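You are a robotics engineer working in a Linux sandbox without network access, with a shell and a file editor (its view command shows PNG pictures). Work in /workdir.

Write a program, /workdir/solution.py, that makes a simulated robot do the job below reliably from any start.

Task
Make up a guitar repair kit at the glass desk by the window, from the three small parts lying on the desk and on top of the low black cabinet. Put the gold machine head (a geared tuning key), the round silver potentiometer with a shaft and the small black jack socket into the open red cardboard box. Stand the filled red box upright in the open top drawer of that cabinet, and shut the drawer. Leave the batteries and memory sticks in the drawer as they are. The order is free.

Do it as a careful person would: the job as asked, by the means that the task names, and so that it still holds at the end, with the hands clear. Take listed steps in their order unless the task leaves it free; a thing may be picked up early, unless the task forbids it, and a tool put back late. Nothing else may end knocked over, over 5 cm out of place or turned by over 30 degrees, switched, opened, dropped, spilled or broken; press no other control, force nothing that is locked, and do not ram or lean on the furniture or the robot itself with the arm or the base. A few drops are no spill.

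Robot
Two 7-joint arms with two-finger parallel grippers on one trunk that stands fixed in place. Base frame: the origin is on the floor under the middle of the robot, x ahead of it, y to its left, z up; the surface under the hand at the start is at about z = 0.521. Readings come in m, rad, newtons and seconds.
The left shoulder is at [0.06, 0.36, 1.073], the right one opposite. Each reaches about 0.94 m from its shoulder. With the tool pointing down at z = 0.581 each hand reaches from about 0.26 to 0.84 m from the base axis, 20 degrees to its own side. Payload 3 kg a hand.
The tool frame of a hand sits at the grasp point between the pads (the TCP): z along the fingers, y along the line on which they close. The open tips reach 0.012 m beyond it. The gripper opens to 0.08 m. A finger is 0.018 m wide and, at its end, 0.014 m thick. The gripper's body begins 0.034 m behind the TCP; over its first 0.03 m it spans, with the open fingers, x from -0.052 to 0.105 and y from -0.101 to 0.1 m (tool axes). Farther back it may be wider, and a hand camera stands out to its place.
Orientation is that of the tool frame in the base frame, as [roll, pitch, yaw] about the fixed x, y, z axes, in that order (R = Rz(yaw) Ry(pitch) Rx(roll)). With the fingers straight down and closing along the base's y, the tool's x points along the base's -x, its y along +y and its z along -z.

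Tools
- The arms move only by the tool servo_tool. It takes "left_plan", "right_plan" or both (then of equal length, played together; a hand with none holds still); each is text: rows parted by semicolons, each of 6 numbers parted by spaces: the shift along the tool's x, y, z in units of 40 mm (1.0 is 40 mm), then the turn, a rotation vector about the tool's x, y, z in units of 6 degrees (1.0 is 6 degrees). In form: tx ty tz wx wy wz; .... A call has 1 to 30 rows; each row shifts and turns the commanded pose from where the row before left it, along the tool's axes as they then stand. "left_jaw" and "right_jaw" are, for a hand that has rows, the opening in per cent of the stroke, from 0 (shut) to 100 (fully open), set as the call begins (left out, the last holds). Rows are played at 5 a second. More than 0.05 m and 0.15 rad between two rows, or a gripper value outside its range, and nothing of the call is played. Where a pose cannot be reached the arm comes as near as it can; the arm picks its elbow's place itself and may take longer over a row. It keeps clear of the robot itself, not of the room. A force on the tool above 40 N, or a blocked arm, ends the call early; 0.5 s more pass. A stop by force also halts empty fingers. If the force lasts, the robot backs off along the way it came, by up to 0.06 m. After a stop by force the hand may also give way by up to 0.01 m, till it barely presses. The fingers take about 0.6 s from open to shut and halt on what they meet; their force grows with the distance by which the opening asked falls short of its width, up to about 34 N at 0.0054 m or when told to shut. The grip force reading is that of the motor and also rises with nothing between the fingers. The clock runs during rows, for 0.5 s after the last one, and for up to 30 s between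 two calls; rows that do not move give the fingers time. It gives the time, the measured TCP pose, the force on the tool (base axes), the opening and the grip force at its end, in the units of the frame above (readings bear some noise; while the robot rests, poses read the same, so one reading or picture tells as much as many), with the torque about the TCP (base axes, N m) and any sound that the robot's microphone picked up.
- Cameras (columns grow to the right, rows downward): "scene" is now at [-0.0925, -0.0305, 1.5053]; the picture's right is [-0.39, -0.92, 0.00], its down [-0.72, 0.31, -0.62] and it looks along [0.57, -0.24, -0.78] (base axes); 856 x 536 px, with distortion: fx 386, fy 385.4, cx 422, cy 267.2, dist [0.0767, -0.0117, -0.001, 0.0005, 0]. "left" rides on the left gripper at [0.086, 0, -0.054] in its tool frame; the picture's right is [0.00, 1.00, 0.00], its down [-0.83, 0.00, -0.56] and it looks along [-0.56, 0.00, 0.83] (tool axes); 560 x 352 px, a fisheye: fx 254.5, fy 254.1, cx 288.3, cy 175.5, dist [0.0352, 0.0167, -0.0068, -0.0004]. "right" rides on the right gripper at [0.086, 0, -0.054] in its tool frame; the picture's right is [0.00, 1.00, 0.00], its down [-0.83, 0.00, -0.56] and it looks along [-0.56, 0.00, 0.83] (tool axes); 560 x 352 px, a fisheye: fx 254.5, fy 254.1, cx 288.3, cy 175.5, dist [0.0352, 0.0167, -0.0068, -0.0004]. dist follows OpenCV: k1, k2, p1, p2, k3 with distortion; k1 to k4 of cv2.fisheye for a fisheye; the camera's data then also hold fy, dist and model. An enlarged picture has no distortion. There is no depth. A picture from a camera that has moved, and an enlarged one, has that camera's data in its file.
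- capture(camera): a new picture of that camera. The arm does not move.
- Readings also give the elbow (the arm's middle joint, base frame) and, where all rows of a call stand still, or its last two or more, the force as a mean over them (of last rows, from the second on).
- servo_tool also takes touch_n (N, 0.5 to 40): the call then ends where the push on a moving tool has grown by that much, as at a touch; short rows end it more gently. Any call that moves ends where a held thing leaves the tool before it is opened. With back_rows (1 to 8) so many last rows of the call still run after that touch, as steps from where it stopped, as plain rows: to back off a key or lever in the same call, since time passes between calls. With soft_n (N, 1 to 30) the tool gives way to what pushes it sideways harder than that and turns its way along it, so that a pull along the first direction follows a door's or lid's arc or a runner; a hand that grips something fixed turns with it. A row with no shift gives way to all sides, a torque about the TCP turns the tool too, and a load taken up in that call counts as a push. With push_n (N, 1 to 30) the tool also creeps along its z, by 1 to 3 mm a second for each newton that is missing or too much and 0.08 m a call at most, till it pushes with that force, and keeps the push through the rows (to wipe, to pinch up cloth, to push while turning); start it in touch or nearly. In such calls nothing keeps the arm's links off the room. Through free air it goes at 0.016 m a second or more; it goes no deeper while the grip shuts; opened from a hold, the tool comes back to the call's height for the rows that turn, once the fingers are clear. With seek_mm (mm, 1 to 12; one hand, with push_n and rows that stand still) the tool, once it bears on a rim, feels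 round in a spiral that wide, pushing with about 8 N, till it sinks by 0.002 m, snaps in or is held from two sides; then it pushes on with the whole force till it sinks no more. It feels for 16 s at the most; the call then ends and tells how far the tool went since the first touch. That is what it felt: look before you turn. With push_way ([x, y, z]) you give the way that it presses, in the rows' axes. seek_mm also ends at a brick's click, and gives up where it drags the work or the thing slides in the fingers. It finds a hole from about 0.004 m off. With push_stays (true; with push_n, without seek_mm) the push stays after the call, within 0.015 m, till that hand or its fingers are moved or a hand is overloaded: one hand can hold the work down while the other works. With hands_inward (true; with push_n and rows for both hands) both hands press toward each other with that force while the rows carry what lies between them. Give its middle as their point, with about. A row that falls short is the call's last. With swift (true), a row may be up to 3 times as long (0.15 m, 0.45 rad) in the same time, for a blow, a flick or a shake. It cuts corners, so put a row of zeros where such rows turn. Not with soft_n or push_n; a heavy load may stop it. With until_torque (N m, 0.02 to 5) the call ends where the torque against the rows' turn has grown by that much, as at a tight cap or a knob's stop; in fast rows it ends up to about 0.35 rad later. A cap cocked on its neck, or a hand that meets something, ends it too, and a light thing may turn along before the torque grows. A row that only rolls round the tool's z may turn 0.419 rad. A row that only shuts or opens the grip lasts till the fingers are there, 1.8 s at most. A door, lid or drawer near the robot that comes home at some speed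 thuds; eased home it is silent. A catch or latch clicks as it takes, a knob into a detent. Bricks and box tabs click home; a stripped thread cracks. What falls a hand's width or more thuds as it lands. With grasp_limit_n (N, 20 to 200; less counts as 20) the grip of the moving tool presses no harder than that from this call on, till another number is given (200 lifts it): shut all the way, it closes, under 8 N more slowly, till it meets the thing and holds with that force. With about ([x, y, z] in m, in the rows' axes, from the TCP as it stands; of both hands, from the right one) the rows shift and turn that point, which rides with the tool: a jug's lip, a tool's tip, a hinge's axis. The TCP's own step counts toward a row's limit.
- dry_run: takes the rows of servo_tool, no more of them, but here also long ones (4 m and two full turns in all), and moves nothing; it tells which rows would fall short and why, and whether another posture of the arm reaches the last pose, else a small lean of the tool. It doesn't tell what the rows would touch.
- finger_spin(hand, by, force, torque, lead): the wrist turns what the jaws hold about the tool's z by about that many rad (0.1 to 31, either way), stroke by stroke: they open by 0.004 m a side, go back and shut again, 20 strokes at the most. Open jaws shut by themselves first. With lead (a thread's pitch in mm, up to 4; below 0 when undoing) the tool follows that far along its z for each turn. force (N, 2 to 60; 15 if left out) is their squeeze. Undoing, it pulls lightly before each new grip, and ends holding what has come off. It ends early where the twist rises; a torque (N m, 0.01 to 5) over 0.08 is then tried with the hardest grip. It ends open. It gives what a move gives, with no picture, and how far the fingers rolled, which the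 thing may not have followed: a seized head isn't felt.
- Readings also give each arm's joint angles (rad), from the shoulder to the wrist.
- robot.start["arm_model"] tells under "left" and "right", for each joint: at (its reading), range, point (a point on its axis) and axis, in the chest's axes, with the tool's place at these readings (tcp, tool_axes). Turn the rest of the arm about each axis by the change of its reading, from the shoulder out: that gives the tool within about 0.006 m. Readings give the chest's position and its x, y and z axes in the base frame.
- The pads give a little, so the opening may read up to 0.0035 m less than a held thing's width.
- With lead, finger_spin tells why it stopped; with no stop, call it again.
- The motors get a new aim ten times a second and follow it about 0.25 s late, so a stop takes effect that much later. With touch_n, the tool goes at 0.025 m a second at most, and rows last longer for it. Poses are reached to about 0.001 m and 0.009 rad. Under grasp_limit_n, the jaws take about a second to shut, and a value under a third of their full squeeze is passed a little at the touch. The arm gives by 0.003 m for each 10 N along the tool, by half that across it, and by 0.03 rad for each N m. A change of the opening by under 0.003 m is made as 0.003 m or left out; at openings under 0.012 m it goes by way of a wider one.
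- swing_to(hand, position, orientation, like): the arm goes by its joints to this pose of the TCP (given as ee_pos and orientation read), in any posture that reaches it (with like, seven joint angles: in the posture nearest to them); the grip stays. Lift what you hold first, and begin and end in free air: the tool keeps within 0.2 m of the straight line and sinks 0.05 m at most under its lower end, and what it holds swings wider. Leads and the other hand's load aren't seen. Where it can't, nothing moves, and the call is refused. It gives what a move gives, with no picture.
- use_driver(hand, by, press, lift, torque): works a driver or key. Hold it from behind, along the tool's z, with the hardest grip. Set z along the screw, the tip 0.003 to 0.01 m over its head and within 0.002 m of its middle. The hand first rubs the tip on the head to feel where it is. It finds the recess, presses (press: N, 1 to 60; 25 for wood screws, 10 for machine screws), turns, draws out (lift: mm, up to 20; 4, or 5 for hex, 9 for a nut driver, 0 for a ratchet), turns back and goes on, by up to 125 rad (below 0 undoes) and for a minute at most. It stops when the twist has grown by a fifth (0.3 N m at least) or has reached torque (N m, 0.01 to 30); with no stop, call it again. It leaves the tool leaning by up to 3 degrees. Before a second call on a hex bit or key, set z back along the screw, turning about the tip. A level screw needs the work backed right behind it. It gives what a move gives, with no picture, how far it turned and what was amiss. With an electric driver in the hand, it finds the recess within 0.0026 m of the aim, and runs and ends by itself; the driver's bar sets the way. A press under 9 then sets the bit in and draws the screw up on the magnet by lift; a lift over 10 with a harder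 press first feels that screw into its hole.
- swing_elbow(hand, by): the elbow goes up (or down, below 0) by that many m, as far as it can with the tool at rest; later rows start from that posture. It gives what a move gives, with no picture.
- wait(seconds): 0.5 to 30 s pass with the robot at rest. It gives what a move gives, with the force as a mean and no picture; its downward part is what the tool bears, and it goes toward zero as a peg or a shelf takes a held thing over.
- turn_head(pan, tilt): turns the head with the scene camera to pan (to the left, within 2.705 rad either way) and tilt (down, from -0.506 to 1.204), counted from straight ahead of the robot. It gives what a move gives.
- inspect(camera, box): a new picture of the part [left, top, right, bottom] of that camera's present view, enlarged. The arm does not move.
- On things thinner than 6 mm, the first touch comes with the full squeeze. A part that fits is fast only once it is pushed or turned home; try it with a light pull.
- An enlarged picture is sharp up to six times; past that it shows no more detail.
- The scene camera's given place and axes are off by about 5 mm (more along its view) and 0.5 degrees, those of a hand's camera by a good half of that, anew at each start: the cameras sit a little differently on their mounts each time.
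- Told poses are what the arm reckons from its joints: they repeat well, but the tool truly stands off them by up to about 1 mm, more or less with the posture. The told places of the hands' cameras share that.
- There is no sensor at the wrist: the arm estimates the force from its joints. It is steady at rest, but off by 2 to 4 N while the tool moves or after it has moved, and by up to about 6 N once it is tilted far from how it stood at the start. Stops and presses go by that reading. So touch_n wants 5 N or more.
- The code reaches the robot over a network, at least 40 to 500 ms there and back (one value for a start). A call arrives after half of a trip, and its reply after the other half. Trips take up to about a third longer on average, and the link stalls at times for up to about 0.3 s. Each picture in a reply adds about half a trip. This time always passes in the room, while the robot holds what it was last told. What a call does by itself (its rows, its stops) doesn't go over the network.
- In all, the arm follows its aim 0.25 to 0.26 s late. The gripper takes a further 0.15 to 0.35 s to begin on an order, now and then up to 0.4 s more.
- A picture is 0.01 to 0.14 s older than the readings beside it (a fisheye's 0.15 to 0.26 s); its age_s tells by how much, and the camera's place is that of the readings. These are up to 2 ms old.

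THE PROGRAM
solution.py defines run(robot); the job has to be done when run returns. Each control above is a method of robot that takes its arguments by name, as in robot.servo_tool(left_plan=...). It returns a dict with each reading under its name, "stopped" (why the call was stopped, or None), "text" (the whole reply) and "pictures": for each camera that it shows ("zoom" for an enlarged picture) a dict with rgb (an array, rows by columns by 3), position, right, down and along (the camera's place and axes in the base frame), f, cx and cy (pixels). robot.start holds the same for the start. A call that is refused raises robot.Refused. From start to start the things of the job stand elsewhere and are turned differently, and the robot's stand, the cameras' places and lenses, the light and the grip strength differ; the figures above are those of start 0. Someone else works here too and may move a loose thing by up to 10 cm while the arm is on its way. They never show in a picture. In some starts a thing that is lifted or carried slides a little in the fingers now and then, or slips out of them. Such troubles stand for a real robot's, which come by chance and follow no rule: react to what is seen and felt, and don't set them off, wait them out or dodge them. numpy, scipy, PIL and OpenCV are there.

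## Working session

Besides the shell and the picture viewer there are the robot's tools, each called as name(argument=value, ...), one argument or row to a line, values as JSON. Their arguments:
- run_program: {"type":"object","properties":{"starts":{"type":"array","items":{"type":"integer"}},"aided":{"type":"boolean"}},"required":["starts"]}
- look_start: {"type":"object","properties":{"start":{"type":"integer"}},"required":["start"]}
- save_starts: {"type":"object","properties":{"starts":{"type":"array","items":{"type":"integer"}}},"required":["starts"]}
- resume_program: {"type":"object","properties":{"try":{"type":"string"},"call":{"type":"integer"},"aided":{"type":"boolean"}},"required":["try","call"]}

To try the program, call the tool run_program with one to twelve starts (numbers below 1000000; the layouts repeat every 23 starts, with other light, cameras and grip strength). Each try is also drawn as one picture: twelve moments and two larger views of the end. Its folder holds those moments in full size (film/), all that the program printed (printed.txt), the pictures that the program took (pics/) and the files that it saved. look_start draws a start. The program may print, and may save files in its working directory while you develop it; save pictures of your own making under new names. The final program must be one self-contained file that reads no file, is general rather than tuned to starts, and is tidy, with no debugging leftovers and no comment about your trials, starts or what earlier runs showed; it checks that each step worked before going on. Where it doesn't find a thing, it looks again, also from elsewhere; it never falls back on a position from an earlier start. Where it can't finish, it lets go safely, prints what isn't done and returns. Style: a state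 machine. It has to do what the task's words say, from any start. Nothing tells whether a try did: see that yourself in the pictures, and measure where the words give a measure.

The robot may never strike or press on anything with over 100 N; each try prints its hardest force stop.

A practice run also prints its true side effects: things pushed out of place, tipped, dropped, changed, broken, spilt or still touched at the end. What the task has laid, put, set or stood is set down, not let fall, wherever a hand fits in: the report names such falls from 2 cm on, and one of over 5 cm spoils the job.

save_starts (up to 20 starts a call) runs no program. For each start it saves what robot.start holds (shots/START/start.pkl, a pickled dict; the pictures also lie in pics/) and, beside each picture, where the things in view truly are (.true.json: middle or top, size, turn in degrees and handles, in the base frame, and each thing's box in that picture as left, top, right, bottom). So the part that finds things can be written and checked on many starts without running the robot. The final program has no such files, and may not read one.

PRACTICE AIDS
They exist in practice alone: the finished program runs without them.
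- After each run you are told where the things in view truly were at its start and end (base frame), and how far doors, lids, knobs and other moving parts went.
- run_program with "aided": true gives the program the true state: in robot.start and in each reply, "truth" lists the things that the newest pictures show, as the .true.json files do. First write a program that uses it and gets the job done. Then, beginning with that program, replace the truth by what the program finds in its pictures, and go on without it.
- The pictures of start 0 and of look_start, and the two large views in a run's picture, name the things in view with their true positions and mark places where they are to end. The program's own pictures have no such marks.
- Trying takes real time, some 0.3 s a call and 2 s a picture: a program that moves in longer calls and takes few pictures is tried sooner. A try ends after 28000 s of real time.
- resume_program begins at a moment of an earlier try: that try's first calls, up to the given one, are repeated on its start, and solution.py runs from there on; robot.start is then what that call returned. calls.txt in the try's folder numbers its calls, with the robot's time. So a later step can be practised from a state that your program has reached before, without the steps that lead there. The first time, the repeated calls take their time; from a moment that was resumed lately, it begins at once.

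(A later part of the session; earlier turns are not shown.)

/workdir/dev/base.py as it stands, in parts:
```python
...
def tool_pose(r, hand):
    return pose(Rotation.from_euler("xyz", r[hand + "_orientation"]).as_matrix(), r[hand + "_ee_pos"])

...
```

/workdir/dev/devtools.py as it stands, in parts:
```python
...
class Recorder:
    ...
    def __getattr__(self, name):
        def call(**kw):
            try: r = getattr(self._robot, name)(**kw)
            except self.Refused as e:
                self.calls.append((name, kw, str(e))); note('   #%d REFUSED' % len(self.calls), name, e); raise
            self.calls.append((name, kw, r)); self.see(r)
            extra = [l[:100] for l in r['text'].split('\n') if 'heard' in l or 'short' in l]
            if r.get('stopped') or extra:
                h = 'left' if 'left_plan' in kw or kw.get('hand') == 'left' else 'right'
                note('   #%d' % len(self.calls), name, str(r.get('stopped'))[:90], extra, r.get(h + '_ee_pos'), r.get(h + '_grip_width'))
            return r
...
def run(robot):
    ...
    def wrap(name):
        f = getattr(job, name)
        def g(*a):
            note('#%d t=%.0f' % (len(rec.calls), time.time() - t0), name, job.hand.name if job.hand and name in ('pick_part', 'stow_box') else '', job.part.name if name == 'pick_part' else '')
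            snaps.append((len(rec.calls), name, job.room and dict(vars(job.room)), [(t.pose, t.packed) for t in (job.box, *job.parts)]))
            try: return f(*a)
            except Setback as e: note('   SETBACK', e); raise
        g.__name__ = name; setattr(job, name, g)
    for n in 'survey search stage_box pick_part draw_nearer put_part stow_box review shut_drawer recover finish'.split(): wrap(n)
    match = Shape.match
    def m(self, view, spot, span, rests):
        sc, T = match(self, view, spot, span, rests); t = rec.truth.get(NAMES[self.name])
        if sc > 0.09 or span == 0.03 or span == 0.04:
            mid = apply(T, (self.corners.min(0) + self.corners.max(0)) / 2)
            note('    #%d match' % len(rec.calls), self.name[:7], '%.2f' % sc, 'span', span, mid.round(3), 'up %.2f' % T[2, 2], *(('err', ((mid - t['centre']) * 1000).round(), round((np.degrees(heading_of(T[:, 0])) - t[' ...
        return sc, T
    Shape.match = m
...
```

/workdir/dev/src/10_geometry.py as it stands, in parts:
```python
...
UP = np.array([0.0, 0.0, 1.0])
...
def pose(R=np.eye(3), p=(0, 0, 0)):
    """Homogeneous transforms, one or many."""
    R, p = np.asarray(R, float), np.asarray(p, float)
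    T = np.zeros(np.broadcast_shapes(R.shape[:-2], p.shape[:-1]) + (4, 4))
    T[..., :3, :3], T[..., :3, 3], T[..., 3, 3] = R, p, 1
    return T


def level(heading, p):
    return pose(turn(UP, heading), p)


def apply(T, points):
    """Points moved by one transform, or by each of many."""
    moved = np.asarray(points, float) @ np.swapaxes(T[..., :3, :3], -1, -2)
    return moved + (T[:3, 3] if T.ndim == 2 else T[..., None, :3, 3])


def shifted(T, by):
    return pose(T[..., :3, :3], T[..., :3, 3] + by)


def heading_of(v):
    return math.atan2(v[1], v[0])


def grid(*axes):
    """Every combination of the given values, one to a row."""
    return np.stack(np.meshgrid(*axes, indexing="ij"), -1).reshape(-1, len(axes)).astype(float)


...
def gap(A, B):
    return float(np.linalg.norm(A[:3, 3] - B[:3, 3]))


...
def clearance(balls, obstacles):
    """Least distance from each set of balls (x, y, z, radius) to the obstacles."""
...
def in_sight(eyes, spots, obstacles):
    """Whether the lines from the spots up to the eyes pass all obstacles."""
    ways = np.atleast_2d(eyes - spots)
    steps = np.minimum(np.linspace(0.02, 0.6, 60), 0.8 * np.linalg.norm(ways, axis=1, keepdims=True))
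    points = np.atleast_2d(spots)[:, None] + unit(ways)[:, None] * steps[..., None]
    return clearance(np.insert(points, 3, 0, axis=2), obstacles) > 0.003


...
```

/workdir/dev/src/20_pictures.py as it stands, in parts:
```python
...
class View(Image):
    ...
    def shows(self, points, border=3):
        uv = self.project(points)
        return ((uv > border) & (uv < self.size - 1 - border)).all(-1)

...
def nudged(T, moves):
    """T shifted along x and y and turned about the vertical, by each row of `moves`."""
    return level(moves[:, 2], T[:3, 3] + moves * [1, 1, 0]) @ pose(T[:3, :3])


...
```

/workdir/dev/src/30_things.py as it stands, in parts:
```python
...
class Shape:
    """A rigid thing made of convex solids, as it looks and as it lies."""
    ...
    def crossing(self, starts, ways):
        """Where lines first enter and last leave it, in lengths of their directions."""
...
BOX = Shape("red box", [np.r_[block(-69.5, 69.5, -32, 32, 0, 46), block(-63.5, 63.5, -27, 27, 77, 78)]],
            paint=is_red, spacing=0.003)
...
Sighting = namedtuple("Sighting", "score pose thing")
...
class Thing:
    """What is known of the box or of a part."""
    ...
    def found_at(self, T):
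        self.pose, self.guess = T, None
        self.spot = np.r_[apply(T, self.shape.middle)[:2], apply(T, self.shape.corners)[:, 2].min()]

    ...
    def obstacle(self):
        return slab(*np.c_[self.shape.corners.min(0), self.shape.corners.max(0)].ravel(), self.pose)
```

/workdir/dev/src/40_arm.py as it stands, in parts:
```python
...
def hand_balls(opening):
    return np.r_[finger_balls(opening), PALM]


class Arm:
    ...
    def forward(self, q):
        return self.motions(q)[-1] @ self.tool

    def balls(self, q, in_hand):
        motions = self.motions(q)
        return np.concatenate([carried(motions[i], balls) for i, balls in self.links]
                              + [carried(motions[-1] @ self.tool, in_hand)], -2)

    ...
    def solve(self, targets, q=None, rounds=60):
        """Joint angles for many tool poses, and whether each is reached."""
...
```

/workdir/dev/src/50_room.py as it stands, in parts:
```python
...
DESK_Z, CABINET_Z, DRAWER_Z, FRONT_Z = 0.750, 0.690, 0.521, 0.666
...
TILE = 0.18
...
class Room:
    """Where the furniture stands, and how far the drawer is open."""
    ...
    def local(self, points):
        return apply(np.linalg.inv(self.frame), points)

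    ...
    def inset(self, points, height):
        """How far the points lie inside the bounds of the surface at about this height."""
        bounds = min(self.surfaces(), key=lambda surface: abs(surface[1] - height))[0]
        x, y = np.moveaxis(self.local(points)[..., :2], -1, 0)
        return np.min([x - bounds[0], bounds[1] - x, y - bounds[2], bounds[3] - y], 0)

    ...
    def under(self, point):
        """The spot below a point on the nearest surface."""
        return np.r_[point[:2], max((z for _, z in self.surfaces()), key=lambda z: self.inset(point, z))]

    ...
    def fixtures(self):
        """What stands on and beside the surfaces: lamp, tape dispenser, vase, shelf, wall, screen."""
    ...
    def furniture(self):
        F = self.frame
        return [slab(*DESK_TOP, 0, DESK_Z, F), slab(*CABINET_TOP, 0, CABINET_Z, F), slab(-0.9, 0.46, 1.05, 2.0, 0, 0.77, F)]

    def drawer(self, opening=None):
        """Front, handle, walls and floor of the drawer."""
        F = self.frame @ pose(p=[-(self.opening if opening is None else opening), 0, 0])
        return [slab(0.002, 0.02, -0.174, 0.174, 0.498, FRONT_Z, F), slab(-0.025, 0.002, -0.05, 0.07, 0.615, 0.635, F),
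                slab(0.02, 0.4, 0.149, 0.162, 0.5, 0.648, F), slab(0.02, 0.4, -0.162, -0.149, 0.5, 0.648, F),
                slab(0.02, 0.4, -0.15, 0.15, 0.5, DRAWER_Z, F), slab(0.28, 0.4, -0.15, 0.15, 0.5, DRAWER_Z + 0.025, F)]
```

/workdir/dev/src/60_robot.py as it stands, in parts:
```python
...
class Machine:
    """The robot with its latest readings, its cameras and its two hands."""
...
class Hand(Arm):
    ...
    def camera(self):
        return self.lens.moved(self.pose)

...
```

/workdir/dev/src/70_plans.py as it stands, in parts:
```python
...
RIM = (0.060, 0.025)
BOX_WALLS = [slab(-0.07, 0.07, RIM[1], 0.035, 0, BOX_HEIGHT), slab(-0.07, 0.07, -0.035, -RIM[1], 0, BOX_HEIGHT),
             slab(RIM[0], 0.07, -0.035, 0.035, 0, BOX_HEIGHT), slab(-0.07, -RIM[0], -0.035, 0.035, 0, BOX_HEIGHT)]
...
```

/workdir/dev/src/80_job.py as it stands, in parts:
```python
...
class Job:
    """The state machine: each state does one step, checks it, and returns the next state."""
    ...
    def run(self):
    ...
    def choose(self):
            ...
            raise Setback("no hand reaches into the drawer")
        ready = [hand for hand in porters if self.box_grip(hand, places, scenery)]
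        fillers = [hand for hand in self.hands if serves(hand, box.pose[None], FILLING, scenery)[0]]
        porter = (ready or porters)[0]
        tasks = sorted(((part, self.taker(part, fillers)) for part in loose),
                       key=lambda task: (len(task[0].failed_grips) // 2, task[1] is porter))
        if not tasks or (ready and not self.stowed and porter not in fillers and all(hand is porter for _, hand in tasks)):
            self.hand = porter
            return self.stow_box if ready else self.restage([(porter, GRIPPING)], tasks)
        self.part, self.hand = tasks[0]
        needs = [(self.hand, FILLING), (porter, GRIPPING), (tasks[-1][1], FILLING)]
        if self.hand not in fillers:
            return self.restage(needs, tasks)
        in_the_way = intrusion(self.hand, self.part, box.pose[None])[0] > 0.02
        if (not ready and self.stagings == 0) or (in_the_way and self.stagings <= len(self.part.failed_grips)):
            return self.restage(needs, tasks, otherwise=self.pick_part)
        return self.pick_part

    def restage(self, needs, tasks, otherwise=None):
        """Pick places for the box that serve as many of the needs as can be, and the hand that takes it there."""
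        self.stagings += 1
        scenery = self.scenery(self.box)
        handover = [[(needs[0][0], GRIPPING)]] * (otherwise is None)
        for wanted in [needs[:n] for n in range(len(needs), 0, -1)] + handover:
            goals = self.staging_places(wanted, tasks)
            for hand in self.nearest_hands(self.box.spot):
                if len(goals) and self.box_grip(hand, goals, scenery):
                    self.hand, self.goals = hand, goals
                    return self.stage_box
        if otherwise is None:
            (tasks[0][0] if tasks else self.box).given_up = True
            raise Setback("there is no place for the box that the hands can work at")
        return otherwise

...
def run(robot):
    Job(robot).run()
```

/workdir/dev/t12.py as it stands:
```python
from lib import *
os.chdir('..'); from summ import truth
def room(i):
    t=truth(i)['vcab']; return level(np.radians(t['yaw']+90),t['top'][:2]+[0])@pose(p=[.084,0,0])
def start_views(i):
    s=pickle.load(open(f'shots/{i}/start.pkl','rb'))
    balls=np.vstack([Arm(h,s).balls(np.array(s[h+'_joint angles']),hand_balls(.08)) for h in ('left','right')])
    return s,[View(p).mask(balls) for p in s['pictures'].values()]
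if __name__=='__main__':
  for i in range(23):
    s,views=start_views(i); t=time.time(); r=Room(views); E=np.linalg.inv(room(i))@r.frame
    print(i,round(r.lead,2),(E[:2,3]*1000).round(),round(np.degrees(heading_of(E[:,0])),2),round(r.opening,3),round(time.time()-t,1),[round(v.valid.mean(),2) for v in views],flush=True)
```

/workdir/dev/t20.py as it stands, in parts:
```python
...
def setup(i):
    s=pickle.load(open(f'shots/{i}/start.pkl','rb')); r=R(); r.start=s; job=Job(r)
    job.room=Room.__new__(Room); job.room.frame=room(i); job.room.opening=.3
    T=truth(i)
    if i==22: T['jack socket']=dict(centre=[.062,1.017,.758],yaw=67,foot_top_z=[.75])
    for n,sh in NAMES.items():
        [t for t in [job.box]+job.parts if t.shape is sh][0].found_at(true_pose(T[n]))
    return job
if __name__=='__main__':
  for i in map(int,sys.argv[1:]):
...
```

```bash
cd /workdir/dev; cat > sim.py <<'E'
"""kinematic stand-in: python sim.py mode seeds...   mode: 0 true layouts calm, 1 + troubles, 2 mixed layouts + troubles"""
from t20 import *
import io, contextlib, traceback
RoomInit=Room.__init__
class Sim:
    Refused=RuntimeError
    def __init__(s,seed,mode):
        s.rng=rng=np.random.default_rng(seed); i=seed%23; j=setup(i); s.start=j.machine.now; s.now=dict(s.start); s.room=j.room; s.mode=mode
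        s.arms={h.name:h for h in j.hands}; s.q={n:h.joints for n,h in s.arms.items()}; s.T={t.shape:t.pose for t in (j.box,*j.parts)}
        s.held={n:None for n in s.q}; s.jaw={n:.08 for n in s.q}; s.log=[]; s.inside={}; s.calls=0; s.bad=[]
        for h in s.arms.values(): h.low,h.high=h.low-.04,h.high+.04
        if mode==2:
            for sh in s.T:
                for _ in range(200):
                    o=setup(rng.integers(23)); t=[t for t in (o.box,*o.parts) if t.shape is sh][0]
                    T=level(rng.uniform(0,6.3),apply(s.room.frame,o.room.local(t.pose[:3,3])+[*rng.normal(0,.02,2),0]))
                    if s.fits(sh,T): s.T[sh]=T; break
        s.moves=(mode>0)*rng.integers(0,3); s.slips=(mode>0)*rng.integers(0,2); s.slip_at=None
    def thing(s,sh,T=None):
        t=Thing(sh); t.found_at(s.T[sh] if T is None else T); return t
    def fits(s,sh,T):
        P=np.insert(apply(T,sh.points[::6]),3,0,axis=1)
        return s.room.inset(P[:,:3],T[2,3]).min()>.004 and clearance(P,s.room.fixtures()+[s.thing(o).obstacle() for o in s.T if o is not sh and o not in s.inside])>.02 and min(np.linalg.norm(T[:3,3]+.035*UP-h.shoulder) for h in s.arms.values())<(.9 if sh is BOX else .945)
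    def reply(s,stopped=None):
        s.calls+=1
        for n,h in s.arms.items():
            T=h.forward(s.q[n]); s.now=dict(s.now,**{n+'_ee_pos':T[:3,3],n+'_orientation':Rotation.from_matrix(T[:3,:3]).as_euler('xyz'),n+'_joint angles':s.q[n],n+'_grip_width':s.jaw[n],'stopped':stopped})
        return s.now
    def wait(s,**k): return s.reply()
    def put(s,sh,T):
        s.T[sh]=T
        if sh is BOX:
            for o,rel in s.inside.items(): s.T[o]=T@rel
    def go(s,n,q,what):
        h=s.arms[n]; s.q[n]=q; T=h.forward(q)
        if s.held[n]: s.put(s.held[n][0],T@s.held[n][1])
        o='left' if n=='right' else 'right'
        obs=s.room.fixtures()+s.room.furniture()+s.room.drawer()[1:]+[(s.T[BOX]@f,a,b) for f,a,b in BOX_WALLS]*(not s.held[n] or s.held[n][0] is not BOX)*(s.jaw[n]<.06)
        B=h.balls(q,hand_balls(s.jaw[n])); c=clearance(B,obs)
        if c<-.002: s.bad.append('hit%d(%s %.0f #%d)'%(np.argmin([clearance(B,[x]) for x in obs]),what,c*1e3,s.calls))
        return T
    def swing_to(s,hand,position,orientation,like):
        for q in np.linspace(s.q[hand],like,5)[1:]: s.go(hand,q,'swing')
        return s.reply()
    def release(s,n):
        sh=s.held[n][0]; s.held[n]=None; T=s.T[sh]; mid=apply(T,sh.middle); low=apply(T,sh.corners)[:,2].min(); rel=apply(np.linalg.inv(s.T[BOX]),mid)
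        if sh is not BOX and (np.abs(rel[:2])<RIM).all(): s.inside[sh]=np.linalg.inv(s.T[BOX])@T; return
        u=s.room.under(mid); s.log.append('fall %.0f'%((low-u[2])*1e3))
        if s.room.inset(u,u[2])<0: s.bad.append('floor'); u[2]=0
        s.put(sh,level(heading_of(T[:,0]),u)@(sh.rests[s.rng.integers(len(sh.rests))] if sh is not BOX and (low-u[2]>.04 or T[2,2]<.8) else sh.rests[0]))
    def servo_tool(s,touch_n=None,grasp_limit_n=None,**k):
        n='left' if 'left_plan' in k else 'right'; h=s.arms[n]; T=h.forward(s.q[n])
        if n+'_jaw' in k:
            want=k[n+'_jaw']*.0008
            if s.held[n] and want>s.jaw[n]: s.release(n)
            if want==0 and not s.held[n]:
                for sh in s.T:
                    if sh in s.inside: continue
                    M=np.linalg.inv(s.T[sh])@T; a,b=sh.crossing(apply(M,grid(np.linspace(-.009,.009,10),[0],np.linspace(-.012,.011,12))),M[:3,1])
                    a,b=a.min(),b.max()
                    if a<b and a>-s.jaw[n]/2-.002 and b<s.jaw[n]/2+.002:
                        s.put(sh,shifted(s.T[sh],-(a+b)/2*T[:3,1])); s.held[n]=(sh,np.linalg.inv(T)@s.T[sh]); want=b-a
                        s.slip_at=s.rng.integers(5,30) if s.slips and s.rng.random()<.4 else None
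            s.jaw[n]=want
        if touch_n==8 and s.moves and s.jaw[n]>.01 and s.rng.random()<.4:
            sh=min((x for x in s.T if x not in s.inside),key=lambda x:gap(s.T[x],T))
            for _ in range(20):
                a=s.rng.uniform(0,6.3); N=nudged(s.T[sh],np.array([[*(s.rng.uniform(.05,.1)*np.array([np.cos(a),np.sin(a)])),s.rng.normal(0,.2)]]))[0]
                if s.fits(sh,N): s.put(sh,N); s.moves-=1; s.log.append('moved '+sh.name); break
        for row in k[n+'_plan'].split(';'):
            r=np.array(row.split(),float); assert np.linalg.norm(r[:3])<=1.25 and np.linalg.norm(r[3:])*6<8.59,row
            T=T@pose(Rotation.from_rotvec(r[3:]*6,degrees=True).as_matrix(),r[:3]*.04); q0=s.q[n]; N=s.go(n,h.solve(T[None],q0,20)[0][0],'servo')
            if s.held[n]:
                sh=s.held[n][0]; C=apply(s.T[sh],sh.corners); u=s.room.under(C.mean(0))
                if C[:,2].min()<u[2]-.0015 and r[:3].any() and s.room.inset(u,u[2])>0:
                    if not touch_n: s.bad.append('ram#%d'%s.calls)
                    s.go(n,q0,'servo'); return s.reply('touch')
                if s.slip_at is not None and not touch_n:
                    s.slip_at-=1
                    if s.slip_at<0: s.slips-=1; s.slip_at=None; s.log.append('slip '+sh.name); s.release(n); s.jaw[n]=0; return s.reply('left')
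            elif s.jaw[n]==0 and touch_n:
                p=s.room.local(N[:3,3])
                if p[2]<FRONT_Z and -p[0]-.011<s.room.opening and -p[0]>s.room.opening-.03:
                    new=max(0,-p[0]-.011)
                    if abs(s.T[BOX][2,3]-DRAWER_Z)<.01: s.put(BOX,shifted(s.T[BOX],(s.room.opening-new)*s.room.frame[:3,0]))
                    s.room.opening=new
                    if new==0: return s.reply('touch')
        return s.reply()
def play(seed,mode,verbose=False):
    s=Sim(seed,mode); rng=s.rng; steps=[]
    def init(self,views): self.frame=nudged(s.room.frame,rng.normal(0,[.004,.004,.004])[None])[0]; self.lead=2; self.opening=.3+rng.normal(0,.005)
    Room.__init__=init; Room.refine=lambda *a:None; Room.measure_drawer=lambda *a:max(0,s.room.opening+rng.normal(0,.004))
    Machine.unveiled=lambda self,p:None
    Machine.capture=lambda self,c:[h for h in self.hands if h.name==c][0].camera()
    Machine.picture_of=lambda self,c,r,hand=None:hand.camera() if hand else self.head
    job=Job(s); bias=rng.normal(0,.008,3)*[1,1,0]
    def see(sh,view,spot,span):
        T=s.T[sh]; mid=apply(T,sh.middle); head=view is job.machine.head
        screens=s.room.fixtures()+s.room.furniture()[:1]*int(mid[2]<.74)+([s.thing(BOX).obstacle()] if sh is not BOX else [])
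        if sh in s.inside or np.abs(mid-spot)[:2].max()>span or abs(apply(T,sh.corners)[:,2].min()-spot[2])>.02 or not (head or view.shows(mid)) or not in_sight(view.eye,mid+.005*UP,screens)[0]: return .03,level(0,spot)
        return .3,nudged(T,np.r_[bias[:2]*head+rng.normal(0,.0015,2),rng.normal(0,.02)][None])[0]
    Shape.match=lambda self,view,spot,span,rests:see(self,view,spot,span)
    Job.sightings=lambda self,wanted,view,centre:[Sighting(*see(t.shape,view,centre,TILE),t) for t in wanted]
    for name in 'search stage_box pick_part draw_nearer put_part stow_box review shut_drawer'.split():
        def wrap(name=name,f=getattr(job,name)):
            def g(): steps.append({'pick_part':'pick','stage_box':'STAGE','stow_box':'stow'}.get(name,name[:4])+(':'+job.hand.name[0]+(job.part.name[0] if name=='pick_part' else '') if name in('pick_part','stage_box','stow_box') else '')); return f()
            g.__name__=name; setattr(job,name,g)
        wrap()
    out=io.StringIO(); t=time.time()
    with contextlib.redirect_stdout(out):
        try: job.run()
        except Exception: print(traceback.format_exc()[-700:])
    ok=len(s.inside)==3 and s.room.opening==0 and abs(s.T[BOX][2,3]-DRAWER_Z)<.01
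    lines=[l for l in out.getvalue().strip().split('\n') if not l.startswith('The kit') and 'slipped' not in l and 'missed' not in l]
    falls=[l for l in s.log if not l.startswith('fall') or abs(int(l[5:]))>8]
    print(seed,'ok' if ok else 'FAIL',f'{time.time()-t:.0f}s',' '.join(x for x in steps if x not in('put_','revi','shut','sear')),falls or '',s.bad[:3] or '',list(dict.fromkeys(lines)) or '',flush=True)
    return s,job
if __name__=='__main__':
    for a in sys.argv[2:]: play(int(a),int(sys.argv[1]))
E
cat > simall.sh <<'E'
export OMP_NUM_THREADS=1 OPENBLAS_NUM_THREADS=1
python sim.py $1 $(seq $2 2 $3) > o0.txt 2>&1 & python sim.py $1 $(seq $(($2+1)) 2 $3) > o1.txt 2>&1; wait; sort -n o0.txt o1.txt > o.txt
E
export OMP_NUM_THREADS=1 OPENBLAS_NUM_THREADS=1; (python sim.py 0 0 5 > o0.txt 2>&1 & python sim.py 0 19 16 > o1.txt 2>&1; wait); cat o0.txt o1.txt | cut -c1-1200
```

```text
0 FAIL 3s pick:lj   ["ion.from_rotvec(r[3:]*6,degrees=True).as_matrix(),r[:3]*.04); q0=s.q[n]; N=s.go(n,h.solve(T[None],q0,20)[0][0],'servo')", '                                                                                             ~~~~^^^^^^^^^^^^^^^^^^^^^^^^^^^^^^^^^^^^^^^^', '  File "/workdir/dev/sim.py", line 38, in go', '    obs=s.room.fixtures()+s.room.furniture()+s.room.drawer()[1:]+[(s.T[BOX]@f,a,b) for f,a,b in BOX_WALLS]*(not s.held[n] or s.held[n][0] is not BOX)*(s.jaw[n]<.06)', '                                                                 ~~~~~~~~~~~~~~~~~~~~~~~~~~~~~~~~~~~~~~~~~~~~~~~~~~~~~~~~~~~~~~~~~~~~~~~~~~~~~~~~~~~~^^~~~~~~~~~~~~~', "TypeError: can't multiply sequence by non-int of type 'numpy.bool'"]
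5 FAIL 3s pick:lj   ["ion.from_rotvec(r[3:]*6,degrees=True).as_matrix(),r[:3]*.04); q0=s.q[n]; N=s.go(n,h.solve(T[None],q0,20)[0][0],'servo')", '                                                                                             ~~~~^^^^^^^^^^^^^^^^^^^^^^^^^^^^^^^^^^^^^^^^', '  File "/workdir/dev/sim.py", line 38, in go', '    obs=s.room.fixtures()+s.room.furniture()+s.room.drawer()[1:]+[(s.T[BOX]@f,a,b) for f,a,b in BOX_WALLS]*(not s.held[n] or s.held[n][0] is not BOX)*(s.jaw[n]<.06)', '                                                                 ~~~~~~~~~~~~~~~~~~~~~~~~~~~~~~~~~~~~~~~~~~~~~~~~~~~~~~~~~~~~~~~~~~~~~~~~~~~~~~~~~~~~^^~~~~~~~~~~~~~', "TypeError: can't multiply sequence by non-int of type 'numpy.bool'"]
19 FAIL 1s STAGE:l   ["ion.from_rotvec(r[3:]*6,degrees=True).as_matrix(),r[:3]*.04); q0=s.q[n]; N=s.go(n,h.solve(T[None],q0,20)[0][0],'servo')", '                                                                                             ~~~~^^^^^^^^^^^^^^^^^^^^^^^^^^^^^^^^^^^^^^^^', '  File "/workdir/dev/sim.py", line 38, in go', '    obs=s.room.fixtures()+s.room.furniture()+s.room.drawer()[1:]+[(s.T[BOX]@f,a,b) for f,a,b in BOX_WALLS]*(not s.held[n] or s.held[n][0] is not BOX)*(s.jaw[n]<.06)', '                                                                 ~~~~~~~~~~~~~~~~~~~~~~~~~~~~~~~~~~~~~~~~~~~~~~~~~~~~~~~~~~~~~~~~~~~~~~~~~~~~~~~~~~~~^^~~~~~~~~~~~~~', "TypeError: can't multiply sequence by non-int of type 'numpy.bool'"]
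16 FAIL 3s pick:lj   ["ion.from_rotvec(r[3:]*6,degrees=True).as_matrix(),r[:3]*.04); q0=s.q[n]; N=s.go(n,h.solve(T[None],q0,20)[0][0],'servo')", '                                                                                             ~~~~^^^^^^^^^^^^^^^^^^^^^^^^^^^^^^^^^^^^^^^^', '  File "/workdir/dev/sim.py", line 38, in go', '    obs=s.room.fixtures()+s.room.furniture()+s.room.drawer()[1:]+[(s.T[BOX]@f,a,b) for f,a,b in BOX_WALLS]*(not s.held[n] or s.held[n][0] is not BOX)*(s.jaw[n]<.06)', '                                                                 ~~~~~~~~~~~~~~~~~~~~~~~~~~~~~~~~~~~~~~~~~~~~~~~~~~~~~~~~~~~~~~~~~~~~~~~~~~~~~~~~~~~~^^~~~~~~~~~~~~~', "TypeError: can't multiply sequence by non-int of type 'numpy.bool'"]
```

```bash
cd /workdir/dev; ls; wc -l src/*; cat sim.py
```

```text
base.py
build.py
cand0.pkl
cand1.pkl
collect.py
devtools.py
ed.py
exp1.py
exp2.py
exp3.py
helper.py
lib.py
o0.txt
o1.txt
rec.py
replay.py
room0.py
rows.pkl
shapes0.py
sim.py
simall.sh
src
state_010_start16_64.pkl
state_010_start19_73.pkl
state_010_start5_75.pkl
t1.py
t10.py
t11.py
t12.py
t13.py
t14.py
t15.py
t16.py
t17.py
t18.py
t19.py
t2.py
t20.py
t21.py
t22.py
t23.py
t24.py
t25.py
t3.py
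t4.py
t5.py
t6.py
t7.py
t8.py
t9.py
   20 src/00_head.py
  111 src/10_geometry.py
  147 src/20_pictures.py
  186 src/30_things.py
  193 src/40_arm.py
  123 src/50_room.py
  122 src/60_robot.py
  184 src/70_plans.py
  526 src/80_job.py
 1612 total
"""kinematic stand-in: python sim.py mode seeds...   mode: 0 true layouts calm, 1 + troubles, 2 mixed layouts + troubles"""
from t20 import *
import io, contextlib, traceback
RoomInit=Room.__init__
class Sim:
    Refused=RuntimeError
    def __init__(s,seed,mode):
        s.rng=rng=np.random.default_rng(seed); i=seed%23; j=setup(i); s.start=j.machine.now; s.now=dict(s.start); s.room=j.room; s.mode=mode
        s.arms={h.name:h for h in j.hands}; s.q={n:h.joints for n,h in s.arms.items()}; s.T={t.shape:t.pose for t in (j.box,*j.parts)}
        s.held={n:None for n in s.q}; s.jaw={n:.08 for n in s.q}; s.log=[]; s.inside={}; s.calls=0; s.bad=[]
        for h in s.arms.values(): h.low,h.high=h.low-.04,h.high+.04
        if mode==2:
            for sh in s.T:
                for _ in range(200):
                    o=setup(rng.integers(23)); t=[t for t in (o.box,*o.parts) if t.shape is sh][0]
                    T=level(rng.uniform(0,6.3),apply(s.room.frame,o.room.local(t.pose[:3,3])+[*rng.normal(0,.02,2),0]))
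                    if s.fits(sh,T): s.T[sh]=T; break
        s.moves=(mode>0)*rng.integers(0,3); s.slips=(mode>0)*rng.integers(0,2); s.slip_at=None
    def thing(s,sh,T=None):
        t=Thing(sh); t.found_at(s.T[sh] if T is None else T); return t
    def fits(s,sh,T):
        P=np.insert(apply(T,sh.points[::6]),3,0,axis=1)
        return s.room.inset(P[:,:3],T[2,3]).min()>.004 and clearance(P,s.room.fixtures()+[s.thing(o).obstacle() for o in s.T if o is not sh and o not in s.inside])>.02 and min(np.linalg.norm(T[:3,3]+.035*UP-h.shoulder) for h in s.arms.values())<(.9 if sh is BOX else .945)
    def reply(s,stopped=None):
        s.calls+=1
        for n,h in s.arms.items():
            T=h.forward(s.q[n]); s.now=dict(s.now,**{n+'_ee_pos':T[:3,3],n+'_orientation':Rotation.from_matrix(T[:3,:3]).as_euler('xyz'),n+'_joint angles':s.q[n],n+'_grip_width':s.jaw[n],'stopped':stopped})
        return s.now
    def wait(s,**k): return s.reply()
    def put(s,sh,T):
        s.T[sh]=T
        if sh is BOX:
            for o,rel in s.inside.items(): s.T[o]=T@rel
    def go(s,n,q,what):
        h=s.arms[n]; s.q[n]=q; T=h.forward(q)
        if s.held[n]: s.put(s.held[n][0],T@s.held[n][1])
        o='left' if n=='right' else 'right'
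        obs=s.room.fixtures()+s.room.furniture()+s.room.drawer()[1:]+[(s.T[BOX]@f,a,b) for f,a,b in BOX_WALLS]*(not s.held[n] or s.held[n][0] is not BOX)*(s.jaw[n]<.06)
        B=h.balls(q,hand_balls(s.jaw[n])); c=clearance(B,obs)
        if c<-.002: s.bad.append('hit%d(%s %.0f #%d)'%(np.argmin([clearance(B,[x]) for x in obs]),what,c*1e3,s.calls))
        return T
    def swing_to(s,hand,position,orientation,like):
        for q in np.linspace(s.q[hand],like,5)[1:]: s.go(hand,q,'swing')
        return s.reply()
    def release(s,n):
        sh=s.held[n][0]; s.held[n]=None; T=s.T[sh]; mid=apply(T,sh.middle); low=apply(T,sh.corners)[:,2].min(); rel=apply(np.linalg.inv(s.T[BOX]),mid)
        if sh is not BOX and (np.abs(rel[:2])<RIM).all(): s.inside[sh]=np.linalg.inv(s.T[BOX])@T; return
        u=s.room.under(mid); s.log.append('fall %.0f'%((low-u[2])*1e3))
        if s.room.inset(u,u[2])<0: s.bad.append('floor'); u[2]=0
        s.put(sh,level(heading_of(T[:,0]),u)@(sh.rests[s.rng.integers(len(sh.rests))] if sh is not BOX and (low-u[2]>.04 or T[2,2]<.8) else sh.rests[0]))
    def servo_tool(s,touch_n=None,grasp_limit_n=None,**k):
        n='left' if 'left_plan' in k else 'right'; h=s.arms[n]; T=h.forward(s.q[n])
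        if n+'_jaw' in k:
            want=k[n+'_jaw']*.0008
            if s.held[n] and want>s.jaw[n]: s.release(n)
            if want==0 and not s.held[n]:
                for sh in s.T:
                    if sh in s.inside: continue
                    M=np.linalg.inv(s.T[sh])@T; a,b=sh.crossing(apply(M,grid(np.linspace(-.009,.009,10),[0],np.linspace(-.012,.011,12))),M[:3,1])
                    a,b=a.min(),b.max()
                    if a<b and a>-s.jaw[n]/2-.002 and b<s.jaw[n]/2+.002:
                        s.put(sh,shifted(s.T[sh],-(a+b)/2*T[:3,1])); s.held[n]=(sh,np.linalg.inv(T)@s.T[sh]); want=b-a
                        s.slip_at=s.rng.integers(5,30) if s.slips and s.rng.random()<.4 else None
            s.jaw[n]=want
        if touch_n==8 and s.moves and s.jaw[n]>.01 and s.rng.random()<.4:
            sh=min((x for x in s.T if x not in s.inside),key=lambda x:gap(s.T[x],T))
            for _ in range(20):
                a=s.rng.uniform(0,6.3); N=nudged(s.T[sh],np.array([[*(s.rng.uniform(.05,.1)*np.array([np.cos(a),np.sin(a)])),s.rng.normal(0,.2)]]))[0]
                if s.fits(sh,N): s.put(sh,N); s.moves-=1; s.log.append('moved '+sh.name); break
        for row in k[n+'_plan'].split(';'):
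            r=np.array(row.split(),float); assert np.linalg.norm(r[:3])<=1.25 and np.linalg.norm(r[3:])*6<8.59,row
            T=T@pose(Rotation.from_rotvec(r[3:]*6,degrees=True).as_matrix(),r[:3]*.04); q0=s.q[n]; N=s.go(n,h.solve(T[None],q0,20)[0][0],'servo')
            if s.held[n]:
                sh=s.held[n][0]; C=apply(s.T[sh],sh.corners); u=s.room.under(C.mean(0))
                if C[:,2].min()<u[2]-.0015 and r[:3].any() and s.room.inset(u,u[2])>0:
                    if not touch_n: s.bad.append('ram#%d'%s.calls)
                    s.go(n,q0,'servo'); return s.reply('touch')
                if s.slip_at is not None and not touch_n:
                    s.slip_at-=1
                    if s.slip_at<0: s.slips-=1; s.slip_at=None; s.log.append('slip '+sh.name); s.release(n); s.jaw[n]=0; return s.reply('left')
            elif s.jaw[n]==0 and touch_n:
                p=s.room.local(N[:3,3])
                if p[2]<FRONT_Z and -p[0]-.011<s.room.opening and -p[0]>s.room.opening-.03:
                    new=max(0,-p[0]-.011)
                    if abs(s.T[BOX][2,3]-DRAWER_Z)<.01: s.put(BOX,shifted(s.T[BOX],(s.room.opening-new)*s.room.frame[:3,0]))
                    s.room.opening=new
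                    if new==0: return s.reply('touch')
        return s.reply()
def play(seed,mode,verbose=False):
    s=Sim(seed,mode); rng=s.rng; steps=[]
    def init(self,views): self.frame=nudged(s.room.frame,rng.normal(0,[.004,.004,.004])[None])[0]; self.lead=2; self.opening=.3+rng.normal(0,.005)
    Room.__init__=init; Room.refine=lambda *a:None; Room.measure_drawer=lambda *a:max(0,s.room.opening+rng.normal(0,.004))
    Machine.unveiled=lambda self,p:None
    Machine.capture=lambda self,c:[h for h in self.hands if h.name==c][0].camera()
    Machine.picture_of=lambda self,c,r,hand=None:hand.camera() if hand else self.head
    job=Job(s); bias=rng.normal(0,.008,3)*[1,1,0]
    def see(sh,view,spot,span):
        T=s.T[sh]; mid=apply(T,sh.middle); head=view is job.machine.head
        screens=s.room.fixtures()+s.room.furniture()[:1]*int(mid[2]<.74)+([s.thing(BOX).obstacle()] if sh is not BOX else [])
        if sh in s.inside or np.abs(mid-spot)[:2].max()>span or abs(apply(T,sh.corners)[:,2].min()-spot[2])>.02 or not (head or view.shows(mid)) or not in_sight(view.eye,mid+.005*UP,screens)[0]: return .03,level(0,spot)
        return .3,nudged(T,np.r_[bias[:2]*head+rng.normal(0,.0015,2),rng.normal(0,.02)][None])[0]
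    Shape.match=lambda self,view,spot,span,rests:see(self,view,spot,span)
    Job.sightings=lambda self,wanted,view,centre:[Sighting(*see(t.shape,view,centre,TILE),t) for t in wanted]
    for name in 'search stage_box pick_part draw_nearer put_part stow_box review shut_drawer'.split():
        def wrap(name=name,f=getattr(job,name)):
            def g(): steps.append({'pick_part':'pick','stage_box':'STAGE','stow_box':'stow'}.get(name,name[:4])+(':'+job.hand.name[0]+(job.part.name[0] if name=='pick_part' else '') if name in('pick_part','stage_box','stow_box') else '')); return f()
            g.__name__=name; setattr(job,name,g)
        wrap()
    out=io.StringIO(); t=time.time()
    with contextlib.redirect_stdout(out):
        try: job.run()
        except Exception: print(traceback.format_exc()[-700:])
    ok=len(s.inside)==3 and s.room.opening==0 and abs(s.T[BOX][2,3]-DRAWER_Z)<.01
    lines=[l for l in out.getvalue().strip().split('\n') if not l.startswith('The kit') and 'slipped' not in l and 'missed' not in l]
    falls=[l for l in s.log if not l.startswith('fall') or abs(int(l[5:]))>8]
    print(seed,'ok' if ok else 'FAIL',f'{time.time()-t:.0f}s',' '.join(x for x in steps if x not in('put_','revi','shut','sear')),falls or '',s.bad[:3] or '',list(dict.fromkeys(lines)) or '',flush=True)
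    return s,job
if __name__=='__main__':
    for a in sys.argv[2:]: play(int(a),int(sys.argv[1]))
```

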